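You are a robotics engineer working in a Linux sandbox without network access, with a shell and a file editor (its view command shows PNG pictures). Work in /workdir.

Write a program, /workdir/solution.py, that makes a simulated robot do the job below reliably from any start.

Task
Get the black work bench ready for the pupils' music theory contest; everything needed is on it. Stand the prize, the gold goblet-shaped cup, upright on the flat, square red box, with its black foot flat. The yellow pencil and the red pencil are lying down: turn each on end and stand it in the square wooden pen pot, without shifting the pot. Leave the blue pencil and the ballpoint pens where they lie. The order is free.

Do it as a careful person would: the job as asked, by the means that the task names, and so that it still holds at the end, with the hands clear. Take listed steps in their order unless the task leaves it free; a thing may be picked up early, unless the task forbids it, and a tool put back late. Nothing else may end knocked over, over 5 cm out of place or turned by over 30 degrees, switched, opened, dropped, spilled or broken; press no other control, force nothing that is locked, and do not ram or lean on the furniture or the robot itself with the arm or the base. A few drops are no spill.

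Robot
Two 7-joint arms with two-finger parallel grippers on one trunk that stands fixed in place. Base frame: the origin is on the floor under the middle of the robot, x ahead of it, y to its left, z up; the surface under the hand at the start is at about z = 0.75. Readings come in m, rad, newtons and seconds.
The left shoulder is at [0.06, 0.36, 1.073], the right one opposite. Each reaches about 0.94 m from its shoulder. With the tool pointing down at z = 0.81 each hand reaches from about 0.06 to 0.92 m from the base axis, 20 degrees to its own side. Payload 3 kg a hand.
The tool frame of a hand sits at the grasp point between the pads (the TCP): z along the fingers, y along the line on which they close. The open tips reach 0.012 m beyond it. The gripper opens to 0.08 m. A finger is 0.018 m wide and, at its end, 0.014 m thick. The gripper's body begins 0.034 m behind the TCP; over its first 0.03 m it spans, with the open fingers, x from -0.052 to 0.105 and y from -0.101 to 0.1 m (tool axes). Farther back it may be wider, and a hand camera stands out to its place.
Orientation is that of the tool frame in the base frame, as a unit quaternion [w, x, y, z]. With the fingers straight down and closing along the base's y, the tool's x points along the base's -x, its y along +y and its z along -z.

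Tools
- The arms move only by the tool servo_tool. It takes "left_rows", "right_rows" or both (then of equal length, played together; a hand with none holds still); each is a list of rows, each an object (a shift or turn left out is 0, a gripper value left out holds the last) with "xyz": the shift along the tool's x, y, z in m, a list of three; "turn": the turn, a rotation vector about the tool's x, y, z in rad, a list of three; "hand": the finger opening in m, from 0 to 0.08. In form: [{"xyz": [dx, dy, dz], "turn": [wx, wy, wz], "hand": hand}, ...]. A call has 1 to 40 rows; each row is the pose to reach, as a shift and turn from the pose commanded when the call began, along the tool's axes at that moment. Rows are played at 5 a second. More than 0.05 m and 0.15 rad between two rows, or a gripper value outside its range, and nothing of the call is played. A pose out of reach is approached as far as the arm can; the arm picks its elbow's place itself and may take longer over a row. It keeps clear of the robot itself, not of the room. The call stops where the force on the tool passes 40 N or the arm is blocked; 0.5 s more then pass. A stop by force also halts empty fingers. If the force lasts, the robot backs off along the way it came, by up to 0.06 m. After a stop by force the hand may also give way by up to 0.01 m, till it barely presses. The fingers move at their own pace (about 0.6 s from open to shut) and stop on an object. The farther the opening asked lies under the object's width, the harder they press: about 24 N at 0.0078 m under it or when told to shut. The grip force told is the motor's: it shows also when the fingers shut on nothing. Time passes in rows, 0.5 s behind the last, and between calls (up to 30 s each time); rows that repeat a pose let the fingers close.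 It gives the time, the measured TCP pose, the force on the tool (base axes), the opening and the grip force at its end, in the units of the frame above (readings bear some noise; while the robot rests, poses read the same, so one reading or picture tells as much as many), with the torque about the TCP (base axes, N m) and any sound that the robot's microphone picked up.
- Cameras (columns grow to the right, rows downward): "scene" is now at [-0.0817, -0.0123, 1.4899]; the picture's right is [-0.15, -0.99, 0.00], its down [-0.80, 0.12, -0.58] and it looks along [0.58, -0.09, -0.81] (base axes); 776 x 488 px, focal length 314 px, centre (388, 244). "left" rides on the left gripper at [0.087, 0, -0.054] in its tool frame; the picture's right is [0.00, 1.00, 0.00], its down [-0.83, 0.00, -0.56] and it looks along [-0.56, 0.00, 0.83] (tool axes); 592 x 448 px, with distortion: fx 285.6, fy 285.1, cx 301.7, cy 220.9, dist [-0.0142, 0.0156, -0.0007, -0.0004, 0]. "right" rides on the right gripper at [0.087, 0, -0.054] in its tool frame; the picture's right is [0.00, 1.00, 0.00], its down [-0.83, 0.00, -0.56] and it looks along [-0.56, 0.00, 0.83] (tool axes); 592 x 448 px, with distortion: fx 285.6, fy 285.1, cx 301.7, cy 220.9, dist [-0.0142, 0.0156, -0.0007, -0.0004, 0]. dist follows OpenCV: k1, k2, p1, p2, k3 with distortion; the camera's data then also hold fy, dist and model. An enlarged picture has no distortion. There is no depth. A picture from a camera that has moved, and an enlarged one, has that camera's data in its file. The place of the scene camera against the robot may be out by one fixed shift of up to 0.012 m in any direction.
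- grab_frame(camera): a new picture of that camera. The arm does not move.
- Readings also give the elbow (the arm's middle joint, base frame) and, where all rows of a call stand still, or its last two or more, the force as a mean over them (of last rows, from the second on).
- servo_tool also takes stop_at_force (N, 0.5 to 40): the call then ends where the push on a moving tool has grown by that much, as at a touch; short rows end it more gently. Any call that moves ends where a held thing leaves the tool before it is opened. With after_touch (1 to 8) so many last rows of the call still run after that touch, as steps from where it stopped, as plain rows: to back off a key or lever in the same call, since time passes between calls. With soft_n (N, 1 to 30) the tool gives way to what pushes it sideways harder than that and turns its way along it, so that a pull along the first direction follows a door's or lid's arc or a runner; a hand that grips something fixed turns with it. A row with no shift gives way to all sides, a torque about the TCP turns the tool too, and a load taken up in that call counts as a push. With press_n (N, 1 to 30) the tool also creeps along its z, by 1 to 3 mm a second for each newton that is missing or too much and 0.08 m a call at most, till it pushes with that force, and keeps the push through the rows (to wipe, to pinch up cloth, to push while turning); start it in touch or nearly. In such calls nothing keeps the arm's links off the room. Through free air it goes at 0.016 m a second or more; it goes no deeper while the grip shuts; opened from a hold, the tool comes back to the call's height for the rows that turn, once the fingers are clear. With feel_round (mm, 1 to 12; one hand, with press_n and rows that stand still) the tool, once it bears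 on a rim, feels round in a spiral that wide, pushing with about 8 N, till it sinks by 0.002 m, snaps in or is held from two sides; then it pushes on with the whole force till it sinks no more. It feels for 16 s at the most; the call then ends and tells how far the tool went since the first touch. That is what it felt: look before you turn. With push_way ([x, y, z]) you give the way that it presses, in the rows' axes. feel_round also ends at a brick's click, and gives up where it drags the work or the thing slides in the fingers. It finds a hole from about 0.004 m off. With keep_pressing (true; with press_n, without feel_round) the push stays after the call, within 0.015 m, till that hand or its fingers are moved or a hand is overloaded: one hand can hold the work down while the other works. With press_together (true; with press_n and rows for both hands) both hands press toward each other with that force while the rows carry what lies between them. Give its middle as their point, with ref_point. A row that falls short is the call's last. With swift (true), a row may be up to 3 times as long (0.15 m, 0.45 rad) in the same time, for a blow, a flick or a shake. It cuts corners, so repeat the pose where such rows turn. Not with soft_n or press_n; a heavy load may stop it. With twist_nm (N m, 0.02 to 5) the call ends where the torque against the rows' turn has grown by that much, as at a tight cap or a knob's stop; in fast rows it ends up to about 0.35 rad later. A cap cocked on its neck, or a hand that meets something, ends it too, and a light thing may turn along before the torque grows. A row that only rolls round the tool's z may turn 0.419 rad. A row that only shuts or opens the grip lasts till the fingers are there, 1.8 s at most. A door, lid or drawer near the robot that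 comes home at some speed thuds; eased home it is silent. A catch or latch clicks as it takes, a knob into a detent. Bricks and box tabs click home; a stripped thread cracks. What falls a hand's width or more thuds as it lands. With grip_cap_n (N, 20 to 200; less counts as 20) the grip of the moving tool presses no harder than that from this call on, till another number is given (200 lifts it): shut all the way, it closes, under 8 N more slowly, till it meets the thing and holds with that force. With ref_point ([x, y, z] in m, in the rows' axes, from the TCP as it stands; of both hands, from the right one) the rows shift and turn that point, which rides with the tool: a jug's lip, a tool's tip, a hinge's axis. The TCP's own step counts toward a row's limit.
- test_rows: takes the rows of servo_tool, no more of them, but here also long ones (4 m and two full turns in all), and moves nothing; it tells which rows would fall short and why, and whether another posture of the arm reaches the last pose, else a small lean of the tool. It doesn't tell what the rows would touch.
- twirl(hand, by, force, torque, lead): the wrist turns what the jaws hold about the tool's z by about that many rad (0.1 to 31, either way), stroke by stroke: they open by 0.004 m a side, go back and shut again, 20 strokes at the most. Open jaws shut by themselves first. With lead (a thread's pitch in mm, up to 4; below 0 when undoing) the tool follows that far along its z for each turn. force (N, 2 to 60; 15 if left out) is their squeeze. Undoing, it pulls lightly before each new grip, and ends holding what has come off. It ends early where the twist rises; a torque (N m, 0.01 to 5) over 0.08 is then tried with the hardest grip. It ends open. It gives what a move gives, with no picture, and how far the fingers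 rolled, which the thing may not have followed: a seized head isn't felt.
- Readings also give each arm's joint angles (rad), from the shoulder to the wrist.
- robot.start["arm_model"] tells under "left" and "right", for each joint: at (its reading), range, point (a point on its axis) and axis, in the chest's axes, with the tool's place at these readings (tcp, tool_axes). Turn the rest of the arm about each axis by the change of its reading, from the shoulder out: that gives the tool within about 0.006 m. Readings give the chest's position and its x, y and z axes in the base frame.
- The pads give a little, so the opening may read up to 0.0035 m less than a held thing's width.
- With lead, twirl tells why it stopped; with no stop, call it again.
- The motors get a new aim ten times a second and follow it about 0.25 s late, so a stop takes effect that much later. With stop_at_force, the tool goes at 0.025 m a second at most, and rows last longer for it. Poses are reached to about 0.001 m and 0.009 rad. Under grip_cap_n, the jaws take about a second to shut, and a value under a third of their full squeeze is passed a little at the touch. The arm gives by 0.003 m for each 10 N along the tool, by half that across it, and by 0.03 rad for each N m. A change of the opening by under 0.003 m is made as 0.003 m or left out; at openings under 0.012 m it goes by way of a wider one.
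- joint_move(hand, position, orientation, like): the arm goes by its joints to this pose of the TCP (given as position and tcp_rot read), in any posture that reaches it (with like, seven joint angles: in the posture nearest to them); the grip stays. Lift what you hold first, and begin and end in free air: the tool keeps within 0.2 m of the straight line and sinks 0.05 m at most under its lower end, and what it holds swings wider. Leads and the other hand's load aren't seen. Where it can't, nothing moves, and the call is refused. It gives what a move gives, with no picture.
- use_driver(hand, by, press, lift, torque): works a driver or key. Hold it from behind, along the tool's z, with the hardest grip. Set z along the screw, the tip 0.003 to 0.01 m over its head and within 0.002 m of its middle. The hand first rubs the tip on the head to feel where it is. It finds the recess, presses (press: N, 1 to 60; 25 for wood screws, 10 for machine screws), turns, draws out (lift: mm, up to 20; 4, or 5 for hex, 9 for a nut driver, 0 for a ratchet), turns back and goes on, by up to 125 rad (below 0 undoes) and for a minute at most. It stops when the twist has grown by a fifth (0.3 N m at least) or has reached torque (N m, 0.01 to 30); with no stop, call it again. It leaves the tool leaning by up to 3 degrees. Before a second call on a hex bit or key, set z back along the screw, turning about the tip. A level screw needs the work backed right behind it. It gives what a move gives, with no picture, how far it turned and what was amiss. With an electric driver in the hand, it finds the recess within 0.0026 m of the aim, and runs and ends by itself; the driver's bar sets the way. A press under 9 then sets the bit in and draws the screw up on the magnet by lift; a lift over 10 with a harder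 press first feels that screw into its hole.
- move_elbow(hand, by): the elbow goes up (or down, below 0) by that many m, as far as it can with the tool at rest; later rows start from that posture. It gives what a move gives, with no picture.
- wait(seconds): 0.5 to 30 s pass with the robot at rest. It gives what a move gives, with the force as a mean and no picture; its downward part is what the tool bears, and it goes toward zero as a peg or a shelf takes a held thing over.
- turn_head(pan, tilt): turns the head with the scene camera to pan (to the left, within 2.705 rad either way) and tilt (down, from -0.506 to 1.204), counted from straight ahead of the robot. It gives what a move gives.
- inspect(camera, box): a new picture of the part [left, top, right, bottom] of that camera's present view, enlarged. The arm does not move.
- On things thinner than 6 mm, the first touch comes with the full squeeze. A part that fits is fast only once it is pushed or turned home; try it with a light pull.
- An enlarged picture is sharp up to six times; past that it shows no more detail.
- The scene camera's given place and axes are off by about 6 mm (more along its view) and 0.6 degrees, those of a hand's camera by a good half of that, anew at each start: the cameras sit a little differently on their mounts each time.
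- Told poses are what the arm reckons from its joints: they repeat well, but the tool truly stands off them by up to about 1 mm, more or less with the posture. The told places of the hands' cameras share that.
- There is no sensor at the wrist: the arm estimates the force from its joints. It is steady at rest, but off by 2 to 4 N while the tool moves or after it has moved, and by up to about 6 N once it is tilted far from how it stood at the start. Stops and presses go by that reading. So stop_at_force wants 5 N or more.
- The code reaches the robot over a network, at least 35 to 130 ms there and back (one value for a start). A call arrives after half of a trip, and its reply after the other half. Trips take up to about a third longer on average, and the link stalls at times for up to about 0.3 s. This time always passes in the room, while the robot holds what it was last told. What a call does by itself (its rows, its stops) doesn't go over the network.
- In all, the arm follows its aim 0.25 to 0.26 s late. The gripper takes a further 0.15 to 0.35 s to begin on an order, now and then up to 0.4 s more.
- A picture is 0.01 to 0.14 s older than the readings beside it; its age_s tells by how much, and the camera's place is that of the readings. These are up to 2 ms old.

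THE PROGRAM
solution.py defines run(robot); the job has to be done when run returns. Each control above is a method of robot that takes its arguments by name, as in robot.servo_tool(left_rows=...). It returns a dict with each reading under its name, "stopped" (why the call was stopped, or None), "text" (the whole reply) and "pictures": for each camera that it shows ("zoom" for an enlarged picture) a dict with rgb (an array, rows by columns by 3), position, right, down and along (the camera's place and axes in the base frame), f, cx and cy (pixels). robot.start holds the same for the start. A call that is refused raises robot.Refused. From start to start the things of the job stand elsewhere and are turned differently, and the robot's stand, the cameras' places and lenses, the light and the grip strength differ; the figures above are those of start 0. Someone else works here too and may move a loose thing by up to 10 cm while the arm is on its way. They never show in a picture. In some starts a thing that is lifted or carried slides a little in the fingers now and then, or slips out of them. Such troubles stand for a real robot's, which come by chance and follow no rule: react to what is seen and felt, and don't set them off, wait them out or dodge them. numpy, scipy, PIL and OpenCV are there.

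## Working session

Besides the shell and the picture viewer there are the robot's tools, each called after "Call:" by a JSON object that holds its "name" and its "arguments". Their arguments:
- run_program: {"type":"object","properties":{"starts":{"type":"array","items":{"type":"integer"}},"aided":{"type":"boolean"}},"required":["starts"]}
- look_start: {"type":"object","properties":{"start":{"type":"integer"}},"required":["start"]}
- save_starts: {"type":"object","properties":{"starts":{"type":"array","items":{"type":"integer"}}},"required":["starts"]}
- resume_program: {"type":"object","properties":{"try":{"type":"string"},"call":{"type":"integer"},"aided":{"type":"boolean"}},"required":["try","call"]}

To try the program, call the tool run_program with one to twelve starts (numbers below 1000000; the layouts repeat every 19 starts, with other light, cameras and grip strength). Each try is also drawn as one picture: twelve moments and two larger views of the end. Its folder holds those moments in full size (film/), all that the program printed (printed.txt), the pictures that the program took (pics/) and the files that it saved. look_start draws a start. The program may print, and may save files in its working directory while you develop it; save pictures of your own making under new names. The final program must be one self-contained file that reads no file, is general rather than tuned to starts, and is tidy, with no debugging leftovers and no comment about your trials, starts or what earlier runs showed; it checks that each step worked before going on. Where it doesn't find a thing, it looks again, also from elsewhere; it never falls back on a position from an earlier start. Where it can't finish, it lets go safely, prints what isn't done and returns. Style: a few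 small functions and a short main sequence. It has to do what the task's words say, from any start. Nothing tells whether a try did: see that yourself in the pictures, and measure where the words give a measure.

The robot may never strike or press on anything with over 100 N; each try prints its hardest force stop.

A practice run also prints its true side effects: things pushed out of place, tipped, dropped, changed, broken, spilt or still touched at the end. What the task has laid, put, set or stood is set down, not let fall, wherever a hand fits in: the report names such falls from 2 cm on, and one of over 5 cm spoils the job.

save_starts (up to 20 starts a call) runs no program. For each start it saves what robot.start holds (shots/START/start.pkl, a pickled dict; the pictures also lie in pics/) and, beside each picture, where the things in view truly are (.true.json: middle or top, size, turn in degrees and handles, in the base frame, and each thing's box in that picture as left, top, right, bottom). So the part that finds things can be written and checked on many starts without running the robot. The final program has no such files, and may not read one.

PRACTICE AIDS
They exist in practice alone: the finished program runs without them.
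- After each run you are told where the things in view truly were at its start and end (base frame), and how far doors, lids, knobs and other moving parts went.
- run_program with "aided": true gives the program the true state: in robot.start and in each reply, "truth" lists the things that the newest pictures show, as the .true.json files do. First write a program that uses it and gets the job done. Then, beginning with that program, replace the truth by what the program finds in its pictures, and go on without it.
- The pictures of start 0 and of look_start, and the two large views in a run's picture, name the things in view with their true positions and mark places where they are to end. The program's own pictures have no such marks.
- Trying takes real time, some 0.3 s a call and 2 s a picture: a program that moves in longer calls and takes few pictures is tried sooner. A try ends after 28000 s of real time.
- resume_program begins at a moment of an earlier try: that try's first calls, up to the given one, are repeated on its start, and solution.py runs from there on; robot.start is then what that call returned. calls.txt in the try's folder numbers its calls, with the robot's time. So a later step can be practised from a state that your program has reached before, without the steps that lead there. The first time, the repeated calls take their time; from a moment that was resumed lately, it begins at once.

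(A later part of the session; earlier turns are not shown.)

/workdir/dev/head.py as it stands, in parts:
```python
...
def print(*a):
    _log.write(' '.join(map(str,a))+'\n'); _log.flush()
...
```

View /tmp/a.png

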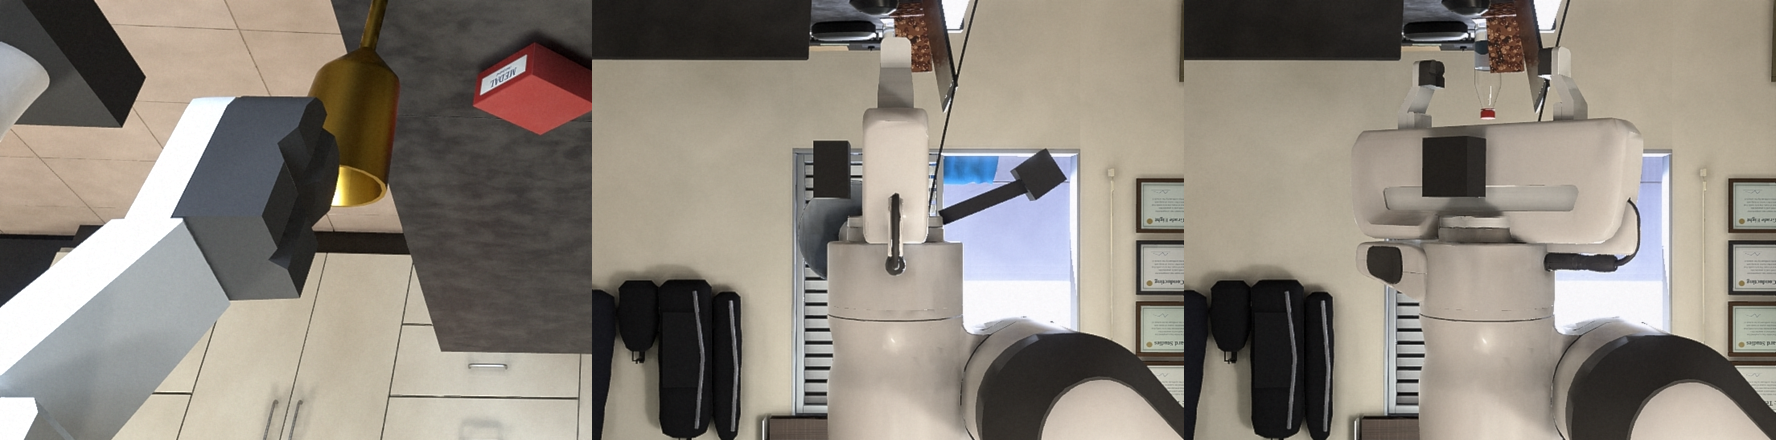

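```bash
cd /workdir && ls -la . dev runs | head -80 && cat dev/vision.py && cat dev/data.py
```

```text
.:
total 40
drwxr-xr-x  7 agent agent 4096 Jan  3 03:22 .
drwxr-xr-x 22 root  root  4096 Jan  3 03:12 ..
drwxr-xr-x  2 agent agent 4096 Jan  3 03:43 dev
-rw-r--r--  1 agent agent  691 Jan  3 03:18 lay.py
drwxr-xr-x  2 agent agent 4096 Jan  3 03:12 pics
drwxr-xr-x 14 agent agent 4096 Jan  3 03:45 runs
drwxr-xr-x 21 agent agent 4096 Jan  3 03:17 shots
-rw-r--r--  1 agent agent 4520 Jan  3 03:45 solution.py
drwxr-xr-x  3 agent agent 4096 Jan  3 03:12 start0

dev:
total 44
drwxr-xr-x 2 agent agent 4096 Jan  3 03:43 .
drwxr-xr-x 7 agent agent 4096 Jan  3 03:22 ..
-rw-r--r-- 1 agent agent 6094 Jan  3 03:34 aided1.py
-rw-r--r-- 1 agent agent 1170 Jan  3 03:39 col.py
-rw-r--r-- 1 agent agent  913 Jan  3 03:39 data.py
-rw-r--r-- 1 agent agent 3089 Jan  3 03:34 head.py
-rw-r--r-- 1 agent agent 1173 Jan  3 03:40 t1.py
-rw-r--r-- 1 agent agent  970 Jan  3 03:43 t2.py
-rw-r--r-- 1 agent agent 8087 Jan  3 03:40 vision.py

runs:
total 56
drwxr-xr-x 14 agent agent 4096 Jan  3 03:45 .
drwxr-xr-x  7 agent agent 4096 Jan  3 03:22 ..
drwxr-xr-x  4 agent agent 4096 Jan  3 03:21 002_start11
drwxr-xr-x  4 agent agent 4096 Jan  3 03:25 003_start11
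drwxr-xr-x  4 agent agent 4096 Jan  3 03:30 004_start10
drwxr-xr-x  4 agent agent 4096 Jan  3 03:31 004_start11
drwxr-xr-x  4 agent agent 4096 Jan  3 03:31 004_start12
drwxr-xr-x  4 agent agent 4096 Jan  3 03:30 004_start2
drwxr-xr-x  4 agent agent 4096 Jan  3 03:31 004_start4
drwxr-xr-x  4 agent agent 4096 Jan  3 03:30 004_start7
drwxr-xr-x  4 agent agent 4096 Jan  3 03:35 005_start12
drwxr-xr-x  4 agent agent 4096 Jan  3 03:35 005_start2
drwxr-xr-x  4 agent agent 4096 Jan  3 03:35 005_start7
drwxr-xr-x  4 agent agent 4096 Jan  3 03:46 006_start12
from itertools import combinations, product

import cv2
import numpy as np
from scipy.optimize import least_squares, minimize
from scipy.spatial.transform import Rotation as Rot

BENCH = 0.75
UP = np.array([0.0, 0.0, 1.0])
CUP_H, CUP_R = 0.2, 0.036
BOX_H, BOX_HALF = 0.035, 0.045
POT_H, POT_HALF, POT_INNER, POT_FLOOR = 0.09, 0.0425, 0.037, 0.005
PAINT, CONE, PENCIL_R = 0.144, 0.016, 0.0035

# name: (hue range in degrees, saturation range, least brightness)
COLOURS = {"red": ((-14, 11), (0.42, 0.9), 0.08), "yellow": ((39, 72), (0.36, 0.9), 0.3),
           "gold": ((18, 54), (0.7, 1.2), 0.05), "wood": ((14, 34), (0.3, 0.8), 0.02)}


def unit(v):
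    return v / np.linalg.norm(v, axis=-1, keepdims=True)


def band(x, low, high, soft):
    return np.clip(np.minimum(x - low, high - x) / soft + 0.5, 0, 1)


class View:
    """An undistorted picture with its camera's pose."""

    def __init__(self, camera, picture):
        self.camera, self.f, self.centre = camera, picture["f"], np.array([picture["cx"], picture["cy"]])
        self.told = np.array(picture["position"]), np.array([picture[k] for k in ("right", "down", "along")])
        self.origin, self.axes = self.told
        rgb = cv2.GaussianBlur(picture["rgb"].astype(np.float32) / 255, (0, 0), 0.7)
        top, low = rgb.max(2), rgb.min(2)
        grey = rgb[(top > 0.08) & (top < 0.5) & (low > 0.65 * top)]
        if len(grey) > 500:
            rgb /= np.median(grey / grey.mean(1, keepdims=True), 0)
        hue, self.sat, self.val = cv2.split(cv2.cvtColor(rgb, cv2.COLOR_RGB2HSV))
        self.grey, hue = rgb.mean(2), (hue + 180) % 360 - 180
        self.maps = {name: band(hue, *h, 5) * band(self.sat, *s, 0.12) * band(self.val, v, 9, v)
                     for name, (h, s, v) in COLOURS.items()}

    def correct(self, fix):
        """Apply a mounting error: a shift and a turn in the camera's own axes."""
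        self.origin = self.told[0] + fix[:3] @ self.told[1]
        self.axes = Rot.from_rotvec(fix[3:]).as_matrix() @ self.told[1]
        return self

    def project(self, points):
        local = (points - self.origin) @ self.axes.T
        return local[..., :2] / np.maximum(local[..., 2:], 1e-3) * self.f + self.centre

    def rays(self, pixels):
        return unit((pixels - self.centre) / self.f @ self.axes[:2] + self.axes[2])

    def at_height(self, pixels, z):
        rays = self.rays(pixels)
        return self.origin + rays * ((z - self.origin[2]) / rays[..., 2])[..., None]

    def read(self, image, pixels):
        """Values of an image at pixels; NaN outside of it."""
        flat = pixels.astype(np.float32).reshape(-1, pixels.shape[-2], 2)
        return cv2.remap(image, flat, None, cv2.INTER_LINEAR, borderValue=np.nan).reshape(pixels.shape[:-1])


def grid(low, high, step, z):
    x, y = np.meshgrid(np.arange(low[0], high[0], step), np.arange(low[1], high[1], step), indexing="ij")
    return np.dstack([x, y, np.full_like(x, z)])


def matches(views):
    """Pixels that show the same bench detail in two views, for all pairs of views."""
    plane, tops = grid((0.4, -0.5), (1.1, 0.5), 0.001, BENCH + 0.012), []
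    for view in views:
        top = view.read(view.grey, view.project(plane))
        seen, top = np.isfinite(top), cv2.GaussianBlur(np.nan_to_num(top), (0, 0), 1.0)
        detail = top - cv2.GaussianBlur(top, (0, 0), 8)
        detail /= np.sqrt(cv2.GaussianBlur(detail ** 2, (0, 0), 12)) + 0.02
        tops.append((np.clip(128 + 50 * detail, 0, 255).astype(np.uint8), cv2.erode(np.uint8(seen), np.ones((21, 21)))))
    for (a, (top_a, seen_a)), (b, (top_b, seen_b)) in combinations(zip(views, tops), 2):
        here = cv2.goodFeaturesToTrack(top_a, 300, 0.03, 8, mask=seen_a & seen_b, blockSize=7)
        if here is None:
            continue
        there, _, error = cv2.calcOpticalFlowPyrLK(top_a, top_b, here, None, winSize=(17, 17), maxLevel=2)
        back = cv2.calcOpticalFlowPyrLK(top_b, top_a, there, None, winSize=(17, 17), maxLevel=2)[0]
        good = (np.linalg.norm(back - here, axis=2)[:, 0] < 0.3) & (error[:, 0] < 16)
        points = [plane[0, 0] + 0.001 * p[good, 0] @ [[0, 1, 0], [1, 0, 0]] for p in (here, there)]
        yield a, a.project(points[0]), b, b.project(points[1])


def calibrate(views):
    """Mounting error of each camera: the one that makes the rays of matched details meet."""
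    pairs, cameras = list(matches(views)), sorted({v.camera for v in views})
    spread = np.tile([0.005] * 3 + [0.008] * 3, len(cameras))

    def gaps(x):
        fixes = dict(zip(cameras, (x * spread).reshape(-1, 6)))
        for view in views:
            view.correct(fixes[view.camera])
        miss = [unit(np.cross(a.rays(pa), b.rays(pb))) @ (a.origin - b.origin) for a, pa, b, pb in pairs]
        return np.concatenate(miss + [x * 0.0005])

    x = np.zeros(len(spread))
    for scale in (0.003, 0.0005):
        x = least_squares(gaps, x, loss="cauchy", f_scale=scale).x
    g=gaps(x); print('cal',len(g),np.median(np.abs(g))*1000,[len(p[1]) for p in pairs])
    return dict(zip(cameras, (x * spread).reshape(-1, 6)))


def ring(radius, z, n=24):
    a = np.arange(n) * 2 * np.pi / n
    return np.column_stack([radius * np.cos(a), radius * np.sin(a), np.full(n, z)])


def block(half, height):
    return np.array(list(product((-half, half), (-half, half), (0, height))))


CUP = np.vstack([ring(CUP_R, CUP_H), ring(0.0305, 0.122), ring(0.006, 0.1)])
BOX, POT = block(BOX_HALF, BOX_H), block(POT_HALF, POT_H)


def contrast(corners, views, colour, reach):
    """How much more of a colour lies just inside a convex body's outline than just outside."""
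    total = count = 0.0
    for view in views:
        hull = cv2.convexHull(view.project(corners).astype(np.float32))[:, 0].astype(float)
        hull = np.vstack([hull, hull[:1]])
        run = np.r_[0, np.cumsum(np.linalg.norm(np.diff(hull, axis=0), axis=1))]
        edge = np.column_stack([np.interp(np.linspace(0, run[-1], 121), run, hull[:, k]) for k in (0, 1)])
        along = np.diff(edge, axis=0)
        out = along[:, ::-1] * [1, -1] / (np.linalg.norm(along, axis=1, keepdims=True) + 1e-9)
        pixels = reach * view.f / np.linalg.norm(corners.mean(0) - view.origin)
        steps = np.array([-1, -0.6, -0.2, 0.2, 0.6, 1])[:, None, None] * max(pixels, 1.5)
        values = view.read(view.maps[colour], edge[:-1] + along / 2 + steps * out)
        gain = values[:3].mean(0) - values[3:].mean(0)
        total, count = total + np.nansum(gain), count + max(np.isfinite(gain).sum(), 40)
    return total / count


def refine(body, x, steps, views, colour, reaches=(0.012, 0.004, 0.0015)):
    """Parameters near x for which the outline of body(x) fits the views best, and how well."""
    for reach in reaches:
        simplex = x + np.vstack([np.zeros(len(x)), np.diag(steps)]) * reach
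        best = minimize(lambda p: -contrast(body(p), views, colour, reach), x, method="Nelder-Mead",
                        options={"initial_simplex": simplex, "xatol": reach / 20, "fatol": 1e-3})
        x = best.x
    return x, contrast(body(x), views, colour, 0.003)


def standing(shape, z=BENCH):
    return lambda p: Rot.from_rotvec(UP * p[2]).apply(shape) + [p[0], p[1], z]


def find_standing(shape, colour, views, z=BENCH):
    """(x, y, turn) of a body that stands at height z, and the quality of the fit."""
    spots = grid((0.25, -0.6), (0.9, 0.45), 0.01, z).reshape(-1, 3)
    inside = np.random.default_rng(0).dirichlet(np.full(len(shape), 1.0 / len(shape)), 40) @ shape
    cover = np.array([v.read(v.maps[colour], v.project(spots[:, None] + inside)) for v in views])
    cover = np.nansum(cover, (0, 2)) / (np.isfinite(cover).sum((0, 2)) + 20)
    starts = []
    for _ in range(4):
        spot = spots[cover.argmax()]
        cover[np.linalg.norm(spots - spot, axis=1) < 0.06] = -1
        starts += [refine(standing(shape, z), np.r_[spot[:2], turn], [1, 1, 20], views, colour, [0.015])
                   for turn in (0, 0.8)]
    return refine(standing(shape, z), max(starts, key=lambda s: s[1])[0], [1, 1, 20], views, colour, (0.005, 0.0015))
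import pickle, json, numpy as np, cv2, glob
def undist(p):
    p=dict(p)
    for k in ('position','right','down','along'): p[k]=np.array(p[k])
    if 'dist' in p:
        K=np.array([[p['f'],0,p['cx']],[0,p['fy'],p['cy']],[0,0,1]]); K2=K.copy(); K2[1,1]=p['f']
        p['rgb']=cv2.undistort(p['rgb'],K,np.array(p['dist']),None,K2); del p['dist'],p['fy']
    return p
def start(s):
    st=pickle.load(open(f'/workdir/shots/{s}/start.pkl','rb')); th={}
    for c in ['scene','left','right']:
        for t in json.load(open(f'/workdir/shots/{s}/pics/000_{c}.true.json'))['things']:
            if 'centre' in t: th[(t['name'],tuple(t['centre']))]=t
    P={c:undist(p) for c,p in st['pictures'].items()}
    for c in P: P[c]['cam']=c
    return P,list(th.values())
def proj(p,X):
    d=np.asarray(X)-p['position']; z=d@p['along']
    return np.stack([d@p['right']/z*p['f']+p['cx'],d@p['down']/z*p['f']+p['cy']],-1)
```

```bash
cd /workdir && cat dev/head.py && cat dev/aided1.py && cat solution.py && cat dev/t1.py dev/t2.py
```

```text
import numpy as np, pickle, os
from scipy.spatial.transform import Rotation as Rot

_log=open('log.txt','w')
def print(*a):
    _log.write(' '.join(map(str,a))+'\n'); _log.flush()
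def tool(yaw, tilt=0):
    return Rot.from_euler('z',yaw,degrees=True)*Rot.from_euler('y',180-tilt,degrees=True)

class Arm:
    def __init__(s, robot, side, st):
        s.robot, s.side, s.st = robot, side, st
        s.yaw=0; s.tilt=0
    @property
    def pos(s): return np.array(s.st[s.side+'_position'])
    @property
    def rot(s): return Rot.from_quat(s.st[s.side+'_tcp_rot'], scalar_first=True)
    def move(s, pos=None, yaw=None, tilt=None, hand=None, speed=1.0, tag='', **kw):
        pos = s.pos if pos is None else np.array(pos)
        yaw = s.yaw if yaw is None else yaw; tilt = s.tilt if tilt is None else tilt
        ang=np.radians(np.hypot(yaw-s.yaw,tilt-s.tilt))
        n = int(np.clip(np.ceil(max(np.linalg.norm(pos-s.pos)/0.03, ang/0.09)/speed)+1, 2, 40))
        f = (1-np.cos(np.pi*np.arange(1,n+1)/n))/2
        inv=s.rot.inv()
        rows=[{'xyz':list(inv.apply((pos-s.pos)*k)),'turn':list((inv*tool(s.yaw+(yaw-s.yaw)*k,s.tilt+(tilt-s.tilt)*k)).as_rotvec())} for k in f]
        if hand is not None:
            for r in rows: r['hand']=hand
        r = s.robot.servo_tool(**{s.side+'_rows':rows}, **kw)
        s.st.update(r); s.yaw=yaw; s.tilt=tilt
        s.log(r,tag,np.round(pos,4),'err',np.round((s.pos-pos)*1000,1),round(np.degrees((s.rot.inv()*tool(yaw,tilt)).magnitude()),2))
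        return r
    def creep(s,depth,force=5):
        inv=s.rot.inv(); n=min(40,int(depth/0.001))
        rows=[{'xyz':list(inv.apply([0,0,-depth*(k+1)/n]))} for k in range(n)]
        r=s.robot.servo_tool(**{s.side+'_rows':rows},stop_at_force=force); s.st.update(r); s.log(r,'creep',s.pos); return r
    def log(s,r,*a):
        print('%.1f'%r['t'],s.side,*a,'stop',(r['stopped'] or '')[:75],'F',r.get(s.side+'_force'),'w',r.get(s.side+'_grip_width'),r.get(s.side+'_finger_force'),'q',r.get(s.side+'_joint angles'))
        ex=[l for l in r['text'].split('\n') if not l.startswith(('t:','left','right','chest','head','stop'))]
        if ex: print('    TEXT',ex)
    def grip(s,w,**kw):
        r=s.robot.servo_tool(**{s.side+'_rows':[{'hand':w}]*3},**kw); s.st.update(r); s.log(r,'grip',w)


def run(robot):
    st=dict(robot.start)
    L,R=Arm(robot,'left',st),Arm(robot,'right',st)
    T={}; shots=[]
    def look(cam,tag=''):
        r=robot.grab_frame(camera=cam)
        th=r['truth']['things'] if isinstance(r['truth'],dict) else r['truth']
        th=[t for t in th if 'centre' in t and t['name'] in ('pencil','cup trophy','medal box','pen pot')]
        print('   TRUTH',cam,tag,' '.join('%s%s y%d t%d'%(t['name'][:3]+t['name'][-1],t['centre'],t['yaw'],t['tilt']) for t in th))
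        for t in th: T[t['name']]=t
        p=dict(r['pictures'][cam]); p.update(tag=tag,cam=cam,truth=th,tcp=r.get(cam+'_position'),quat=r.get(cam+'_tcp_rot'))
        shots.append(p)
        return th
    try:
        job(robot,st,L,R,T,look)
    finally:
        pickle.dump(shots,open('p.pkl','wb'))

import numpy as np, pickle, os
from scipy.spatial.transform import Rotation as Rot

def tool(yaw, tilt=0):
    return Rot.from_euler('z',yaw,degrees=True)*Rot.from_euler('y',180-tilt,degrees=True)

class Arm:
    def __init__(s, robot, side, st):
        s.robot, s.side, s.st = robot, side, st
        s.yaw=0; s.tilt=0
    @property
    def pos(s): return np.array(s.st[s.side+'_position'])
    @property
    def rot(s): return Rot.from_quat(s.st[s.side+'_tcp_rot'], scalar_first=True)
    def move(s, pos=None, yaw=None, tilt=None, hand=None, speed=1.0, tag='', **kw):
        pos = s.pos if pos is None else np.array(pos)
        yaw = s.yaw if yaw is None else yaw; tilt = s.tilt if tilt is None else tilt
        ang=np.radians(np.hypot(yaw-s.yaw,tilt-s.tilt))
        n = int(np.clip(np.ceil(max(np.linalg.norm(pos-s.pos)/0.03, ang/0.09)/speed)+1, 2, 40))
        f = (1-np.cos(np.pi*np.arange(1,n+1)/n))/2
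        inv=s.rot.inv()
        rows=[{'xyz':list(inv.apply((pos-s.pos)*k)),'turn':list((inv*tool(s.yaw+(yaw-s.yaw)*k,s.tilt+(tilt-s.tilt)*k)).as_rotvec())} for k in f]
        if hand is not None:
            for r in rows: r['hand']=hand
        r = s.robot.servo_tool(**{s.side+'_rows':rows}, **kw)
        s.st.update(r); s.yaw=yaw; s.tilt=tilt
        s.log(r,tag,np.round(pos,4),'err',np.round((s.pos-pos)*1000,1),round(np.degrees((s.rot.inv()*tool(yaw,tilt)).magnitude()),2))
        return r
    def creep(s,depth,force=5):
        inv=s.rot.inv(); n=min(40,int(depth/0.001))
        rows=[{'xyz':list(inv.apply([0,0,-depth*(k+1)/n]))} for k in range(n)]
        r=s.robot.servo_tool(**{s.side+'_rows':rows},stop_at_force=force); s.st.update(r); s.log(r,'creep',s.pos); return r
    def log(s,r,*a):
        print('%.1f'%r['t'],s.side,*a,'stop',(r['stopped'] or '')[:75],'F',r.get(s.side+'_force'),'w',r.get(s.side+'_grip_width'),r.get(s.side+'_finger_force'),'q',r.get(s.side+'_joint angles'))
        ex=[l for l in r['text'].split('\n') if not l.startswith(('t:','left','right','chest','head','stop'))]
        if ex: print('    TEXT',ex)
    def grip(s,w,**kw):
        r=s.robot.servo_tool(**{s.side+'_rows':[{'hand':w}]*3},**kw); s.st.update(r); s.log(r,'grip',w)


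def run(robot):
    st=dict(robot.start)
    L,R=Arm(robot,'left',st),Arm(robot,'right',st)
    T={}; shots=[]
    def look(cam,tag=''):
        r=robot.grab_frame(camera=cam)
        th=r['truth']['things'] if isinstance(r['truth'],dict) else r['truth']
        th=[t for t in th if 'centre' in t and t['name'] in ('pencil','cup trophy','medal box','pen pot')]
        print('   TRUTH',cam,tag,' '.join('%s%s y%d t%d'%(t['name'][:3]+t['name'][-1],t['centre'],t['yaw'],t['tilt']) for t in th))
        for t in th: T[t['name']]=t
        p=dict(r['pictures'][cam]); p.update(tag=tag,cam=cam,truth=th,tcp=r.get(cam+'_position'),quat=r.get(cam+'_tcp_rot'))
        shots.append(p)
        return th
    try:
        job(robot,st,L,R,T,look)
    finally:
        pickle.dump(shots,open('p.pkl','wb'))

def job(robot,st,L,R,T,look):
    R.move([0.5,-0.35,1.15])
    for p,y,t in (([0.72,0.2,1.12],-130,-10),([0.65,0.14,1.08],-70,0),([0.5,0.2,1.15],0,0)):
        L.move(p,y,t); look('left','cal')
    L.move([0.5,0.4,1.15])
    for p,y,t in (([0.72,-0.2,1.12],130,-10),([0.65,-0.14,1.08],70,0),([0.5,-0.15,1.15],0,0)):
        R.move(p,y,t); look('right','cal')
    for k in range(4):
        c=T['cup trophy']['centre']
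        R.move([c[0],c[1],1.04]); look('right','cup')
        c=T['cup trophy']['centre']
        R.move([c[0],c[1],0.98]); look('right','cup2')
        if np.linalg.norm(np.subtract(c,T['cup trophy']['centre']))>0.002: continue
        if T['cup trophy']['tilt']>5: break
        z=c[2]+0.076
        R.move([c[0],c[1],z],speed=0.3,stop_at_force=8)
        R.grip(0.0)
        r=R.move([c[0],c[1],0.98],speed=0.5,tag='lift')
        look('right','held')
        if r['stopped']:
            R.move(R.pos+[0,0,0.05],hand=0.08); continue
        b=T['medal box']['centre']
        r=R.move([b[0],b[1],0.98],speed=0.5,tag='carry')
        look('right','overbox')
        if r['stopped']:
            R.move(R.pos+[0,0,0.05],hand=0.08); continue
        b=T['medal box']['centre']
        R.move([b[0],b[1],0.975],speed=0.5,tag='carry')
        R.creep(0.025)
        R.grip(0.08)
        R.move([b[0],b[1],1.1]); look('right','placed'); break
    pot=T['pen pot']['centre']
    R.move([pot[0],pot[1]-0.25,1.15],60,0)
    L.move([0.65,0.25,1.1],-90,0,hand=0.026)
    th=look('left','survey')
    pens=sorted([t for t in th if t['name']=='pencil'],key=lambda t:-t['centre'][1])[:2]
    for i,p in enumerate(pens):
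      for k in range(3):
        a=np.radians(p['yaw']); d=np.array([np.cos(a),np.sin(a),0])
        g=np.array(p['centre'])-0.045*d
        L.move([g[0]-0.1,g[1]+0.1,1.0],-90,0,hand=0.026)
        L.move([g[0],g[1],0.88],p['yaw']-180,-20)
        th=look('left','pencil')
        p=min([t for t in th if t['name']=='pencil'],key=lambda t:np.linalg.norm(np.subtract(t['centre'],p['centre'])))
        a=np.radians(p['yaw']); d=np.array([np.cos(a),np.sin(a),0])
        g=np.array(p['centre'])-0.045*d
        L.move([g[0],g[1],0.775],p['yaw']-180,-20)
        look('left','pencil2')
        L.creep(0.02)
        L.move(L.pos+[0,0,0.0015],tag='up')
        L.grip(0.0)
        r=L.move(L.pos+[0,0,0.12],tag='lift')
        look('left','held')
        if r['stopped']: continue
        pot=T['pen pot']['centre']
        r=L.move([pot[0]+0.05,pot[1]+0.12,1.0],-90,70,tag='turn')
        look('left','turned'); look('right','turned')
        if r['stopped']: break
        pot=T['pen pot']['centre']
        q=np.array([pot[0]+(0.022 if i else -0.022),pot[1]+0.022+0.012,1.0])
        L.move(q,tag='over')
        look('right','over')
        q[2]=0.895
        L.move(q,speed=0.5,tag='in')
        L.creep(0.03)
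        L.move(L.pos+[0,0.007,0.0],tilt=73.5,speed=0.5)
        L.grip(0.03)
        L.move(L.pos+[0,0.08,0.03],tag='back')
        L.move(L.pos+[0,0.03,0.1],tag='up')
        look('right','done')
        break
    robot.wait(seconds=20)
    look('right','end')
import numpy as np, pickle, os
from scipy.spatial.transform import Rotation as Rot

_log=open('log.txt','w')
def print(*a):
    _log.write(' '.join(map(str,a))+'\n'); _log.flush()
def tool(yaw, tilt=0):
    return Rot.from_euler('z',yaw,degrees=True)*Rot.from_euler('y',180-tilt,degrees=True)

class Arm:
    def __init__(s, robot, side, st):
        s.robot, s.side, s.st = robot, side, st
        s.yaw=0; s.tilt=0
    @property
    def pos(s): return np.array(s.st[s.side+'_position'])
    @property
    def rot(s): return Rot.from_quat(s.st[s.side+'_tcp_rot'], scalar_first=True)
    def move(s, pos=None, yaw=None, tilt=None, hand=None, speed=1.0, tag='', **kw):
        pos = s.pos if pos is None else np.array(pos)
        yaw = s.yaw if yaw is None else yaw; tilt = s.tilt if tilt is None else tilt
        ang=np.radians(np.hypot(yaw-s.yaw,tilt-s.tilt))
        n = int(np.clip(np.ceil(max(np.linalg.norm(pos-s.pos)/0.03, ang/0.09)/speed)+1, 2, 40))
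        f = (1-np.cos(np.pi*np.arange(1,n+1)/n))/2
        inv=s.rot.inv()
        rows=[{'xyz':list(inv.apply((pos-s.pos)*k)),'turn':list((inv*tool(s.yaw+(yaw-s.yaw)*k,s.tilt+(tilt-s.tilt)*k)).as_rotvec())} for k in f]
        if hand is not None:
            for r in rows: r['hand']=hand
        r = s.robot.servo_tool(**{s.side+'_rows':rows}, **kw)
        s.st.update(r); s.yaw=yaw; s.tilt=tilt
        s.log(r,tag,np.round(pos,4),'err',np.round((s.pos-pos)*1000,1),round(np.degrees((s.rot.inv()*tool(yaw,tilt)).magnitude()),2))
        return r
    def creep(s,depth,force=5):
        inv=s.rot.inv(); n=min(40,int(depth/0.001))
        rows=[{'xyz':list(inv.apply([0,0,-depth*(k+1)/n]))} for k in range(n)]
        r=s.robot.servo_tool(**{s.side+'_rows':rows},stop_at_force=force); s.st.update(r); s.log(r,'creep',s.pos); return r
    def log(s,r,*a):
        print('%.1f'%r['t'],s.side,*a,'stop',(r['stopped'] or '')[:75],'F',r.get(s.side+'_force'),'w',r.get(s.side+'_grip_width'),r.get(s.side+'_finger_force'),'q',r.get(s.side+'_joint angles'))
        ex=[l for l in r['text'].split('\n') if not l.startswith(('t:','left','right','chest','head','stop'))]
        if ex: print('    TEXT',ex)
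    def grip(s,w,**kw):
        r=s.robot.servo_tool(**{s.side+'_rows':[{'hand':w}]*3},**kw); s.st.update(r); s.log(r,'grip',w)


def run(robot):
    st=dict(robot.start)
    L,R=Arm(robot,'left',st),Arm(robot,'right',st)
    T={}; shots=[]
    def look(cam,tag=''):
        r=robot.grab_frame(camera=cam)
        th=r['truth']['things'] if isinstance(r['truth'],dict) else r['truth']
        th=[t for t in th if 'centre' in t and t['name'] in ('pencil','cup trophy','medal box','pen pot')]
        print('   TRUTH',cam,tag,' '.join('%s%s y%d t%d'%(t['name'][:3]+t['name'][-1],t['centre'],t['yaw'],t['tilt']) for t in th))
        for t in th: T[t['name']]=t
        p=dict(r['pictures'][cam]); p.update(tag=tag,cam=cam,truth=th,tcp=r.get(cam+'_position'),quat=r.get(cam+'_tcp_rot'))
        shots.append(p)
        return th
    try:
        job(robot,st,L,R,T,look)
    finally:
        pickle.dump(shots,open('p.pkl','wb'))


def job(robot,st,L,R,T,look):
    Z=[]
    def zoom(cam,box,tag):
        r=robot.inspect(camera=cam,box=box); p=dict(r['pictures']['zoom']); p.update(tag=tag,cam=cam,truth=r['truth']); Z.append(p)
        print(tag,cam,box,p['rgb'].shape,p['f'],p['cx'],p['cy'],r['text'], [k for k in r if k not in ('text','pictures')][:6])
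    robot.turn_head(pan=0.0,tilt=0.8)
    R.move([0.55,-0.4,1.15]); L.move([0.55,0.4,1.15])
    zoom('scene',[200,110,576,346],'cal')
    for A,m in ((L,1),(R,-1)):
        for p,y,t in (([0.52,0.15,1.13],0,5),([0.68,0.16,1.1],-80,-30),([0.76,0.14,1.12],-165,-30),([0.68,0.34,1.13],-85,10)):
            A.move(np.multiply(p,[1,m,1]),y*m,t); zoom(A.side,[0,0,592,448],'cal')
    zoom('scene',[200,110,576,346],'cal2')
    r=robot.test_rows(left_rows=[{'xyz':[0,0,0.1]},{'xyz':[0,0.3,0.1]},{'xyz':[0,0.6,0.1]},{'xyz':[0,0,0],'turn':[0,0,2.9]}]); print(r)
    r=robot.test_rows(left_rows=[{'xyz':[0,0,0.1]},{'xyz':[0,0.03,0.1],'turn':[0,0,0.4]}]); print(r)
    r=robot.test_rows(left_rows=[{'xyz':[0,0,0.1]},{'xyz':[0,0.03,0.1],'turn':[0,0,-2.9]}]); print(r)
    try: zoom('left',[-20,-20,100,100],'x')
    except Exception as e: print('ERR',e)
    zoom('left',[80,280,280,440],'pad')
    L.move([0.6,0.3,1.1],0,0)
    R.move([0.6,-0.15,1.23],90,56)
    zoom('right',[200,150,400,300],'side')
    L.move([0.6,0.3,1.1],-60,0)
    zoom('right',[200,150,400,300],'side2')
    pickle.dump(Z,open('z.pkl','wb'))
import sys,time; sys.path.insert(0,'/workdir/dev')
from data import *; from vision import *
np.set_printoptions(precision=1,suppress=True,linewidth=200)
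for s in (11,2,4,7,10,12):
    S=[undist(p) for p in pickle.load(open(f'runs/004_start{s}/p.pkl','rb'))]
    P,T=start(s)
    V=[View(p['cam'],p) for p in S if p['tag']=='cal']+[View('scene',P['scene'])]
    t=time.time(); fx=calibrate(V); print(s,'%.1fs'%(time.time()-t),{c:(f[:3]*1000,np.degrees(f[3:])) for c,f in fx.items()})
    for name,shape,col in (('cup trophy',CUP,'gold'),('medal box',BOX,'red'),('pen pot',POT,'wood')):
        tr=[t for t in T if t['name']==name][0]; o=name
        for lab,vs in (('all',V),('L',V[:3]),('R',V[3:6]),('S',V[6:])):
            t=time.time(); x,q=find_standing(shape,col,vs)
            o+=' | %s %s %.1f q%.2f'%(lab,(x[:2]-tr['centre'][:2])*1000,(np.degrees(x[2])-tr['yaw']+45)%90-45,q)
        if name=='cup trophy':
            for tag in ('cup','cup2'):
                p=[p for p in S if p['tag']==tag][0]; x,q=find_standing(shape,col,[View('right',p).correct(fx['right'])])
                o+=' | %s %s q%.2f'%(tag,(x[:2]-tr['centre'][:2])*1000,q)
        print('  ',o)
import sys,time; sys.path.insert(0,'/workdir/dev')
from data import *; from vision import *
s=7
S=[undist(p) for p in pickle.load(open(f'runs/004_start{s}/p.pkl','rb'))]
P,T=start(s)
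V=[View(p['cam'],p) for p in S if p['tag']=='cal']+[View('scene',P['scene'])]
fx=calibrate(V)
sel=[S[2],S[5],[p for p in S if p['tag']=='cup'][0]]
out=[]
for p in sel:
    v=View(p['cam'],p).correct(fx[p['cam']]); im=p['rgb'].copy()
    m=(np.dstack([v.maps['red'],v.maps['gold'],v.maps['wood']])*255).astype(np.uint8)
    for name,shape in (('cup trophy',CUP),('medal box',BOX),('pen pot',POT)):
        tr=[t for t in T if t['name']==name][0]
        h=cv2.convexHull(v.project(standing(shape)([*tr['centre'][:2],np.radians(tr['yaw'])])).astype(np.float32))
        for i in (im,m): cv2.polylines(i,[(h*16).astype(np.int32)],True,(255,255,255) if i is m else (0,255,255),1,cv2.LINE_AA,4)
    out.append(np.vstack([im[:330],m[:330]]))
cv2.imwrite('/tmp/a.png',np.hstack(out)[...,::-1])
```

View /workdir/start0/pics/000_scene.png

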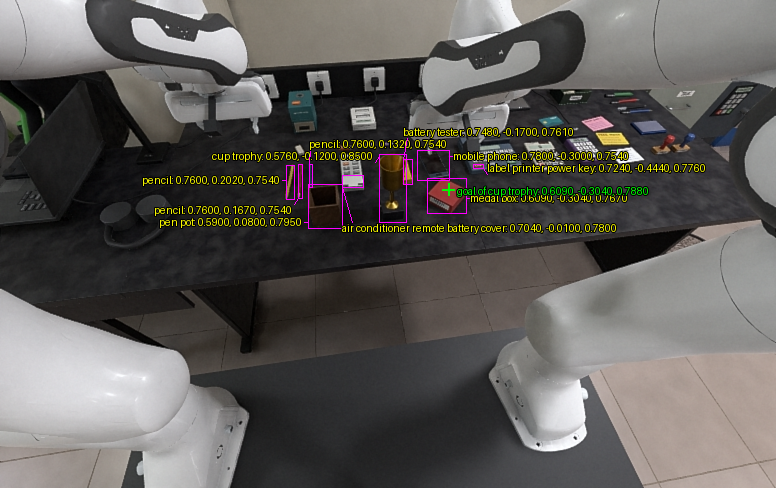

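```bash
cd /workdir && python3 -c "
import pickle,numpy as np,cv2
Z=pickle.load(open('runs/006_start12/z.pkl','rb'))
for p in Z: print(p['tag'],p['cam'],p['rgb'].shape,round(p['f'],1),p['cx'],p['cy'],np.round(p['position'],3))
c=[p for p in Z if p['tag']=='cal' and p['cam']!='scene']
ims=[cv2.resize(p['rgb'],(444,336),interpolation=cv2.INTER_AREA) for p in c]
cv2.imwrite('/tmp/a.png',np.vstack([np.hstack(ims[:4]),np.hstack(ims[4:])])[...,::-1])
cv2.imwrite('/tmp/b.png',[p for p in Z if p['tag']=='cal'][0]['rgb'][...,::-1])
print(Z[0]['truth'])
" | cut -c1-2500
```

```text
cal scene (488, 776, 3) 604.8 388.0 277.0 [-0.071 -0.     1.503]
cal left (450, 592, 3) 285.9 301.0 221.7 [0.43  0.148 1.175]
cal left (450, 592, 3) 285.9 301.0 221.7 [0.671 0.207 1.19 ]
cal left (450, 592, 3) 285.9 301.0 221.7 [0.808 0.154 1.21 ]
cal left (450, 592, 3) 285.9 301.0 221.7 [0.672 0.434 1.167]
cal right (450, 592, 3) 285.9 301.0 221.7 [ 0.429 -0.15   1.176]
cal right (450, 592, 3) 285.9 301.0 221.7 [ 0.67  -0.209  1.19 ]
cal right (450, 592, 3) 285.9 301.0 221.7 [ 0.807 -0.153  1.21 ]
cal right (450, 592, 3) 285.9 301.0 221.7 [ 0.673 -0.436  1.166]
cal2 scene (488, 776, 3) 604.8 388.0 277.0 [-0.071 -0.     1.503]
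pad left (450, 592, 3) 797.9 636.5 -165.6 [0.672 0.434 1.166]
side right (450, 592, 3) 843.2 300.7 212.7 [ 0.6   -0.243  1.188]
side2 right (450, 592, 3) 843.2 300.7 212.7 [ 0.6   -0.244  1.188]
[{'name': 'cup trophy', 'centre': [0.519, -0.112, 0.85], 'size': [0.072, 0.072, 0.2], 'yaw': -153.0, 'tilt': 0, 'foot_top_z': [0.75, 0.95]}, {'name': 'medal box', 'centre': [0.64, -0.319, 0.767], 'size': [0.09, 0.09, 0.035], 'yaw': -131.0, 'tilt': 0, 'foot_top_z': [0.75, 0.785]}, {'name': 'pencil', 'centre': [0.81, 0.152, 0.754], 'size': [0.16, 0.007, 0.008], 'yaw': -6.0, 'tilt': 30, 'foot_top_z': [0.748, 0.759]}, {'name': 'pen pot', 'top': [0.64, 0.03, 0.755], 'size': [0.074, 0.074], 'yaw': 0.0}, {'name': 'pencil', 'centre': [0.81, 0.117, 0.754], 'size': [0.16, 0.007, 0.008], 'yaw': -2.0, 'tilt': 30, 'foot_top_z': [0.748, 0.759]}, {'name': 'label printer power key', 'centre': [0.774, -0.494, 0.776], 'handles': [[0.774, -0.494, 0.778]], 'moves': 'slides', 'axis': [0.0, 0.0, -1.0], 'now': -0.0, 'shut_open': [0.0, 0.003]}, {'name': 'mobile phone home key', 'centre': [0.766, -0.357, 0.759], 'handles': [[0.766, -0.357, 0.761]], 'moves': 'slides', 'axis': [0.0, 0.0, -1.0], 'now': -0.0, 'shut_open': [0.0, 0.001]}]
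```

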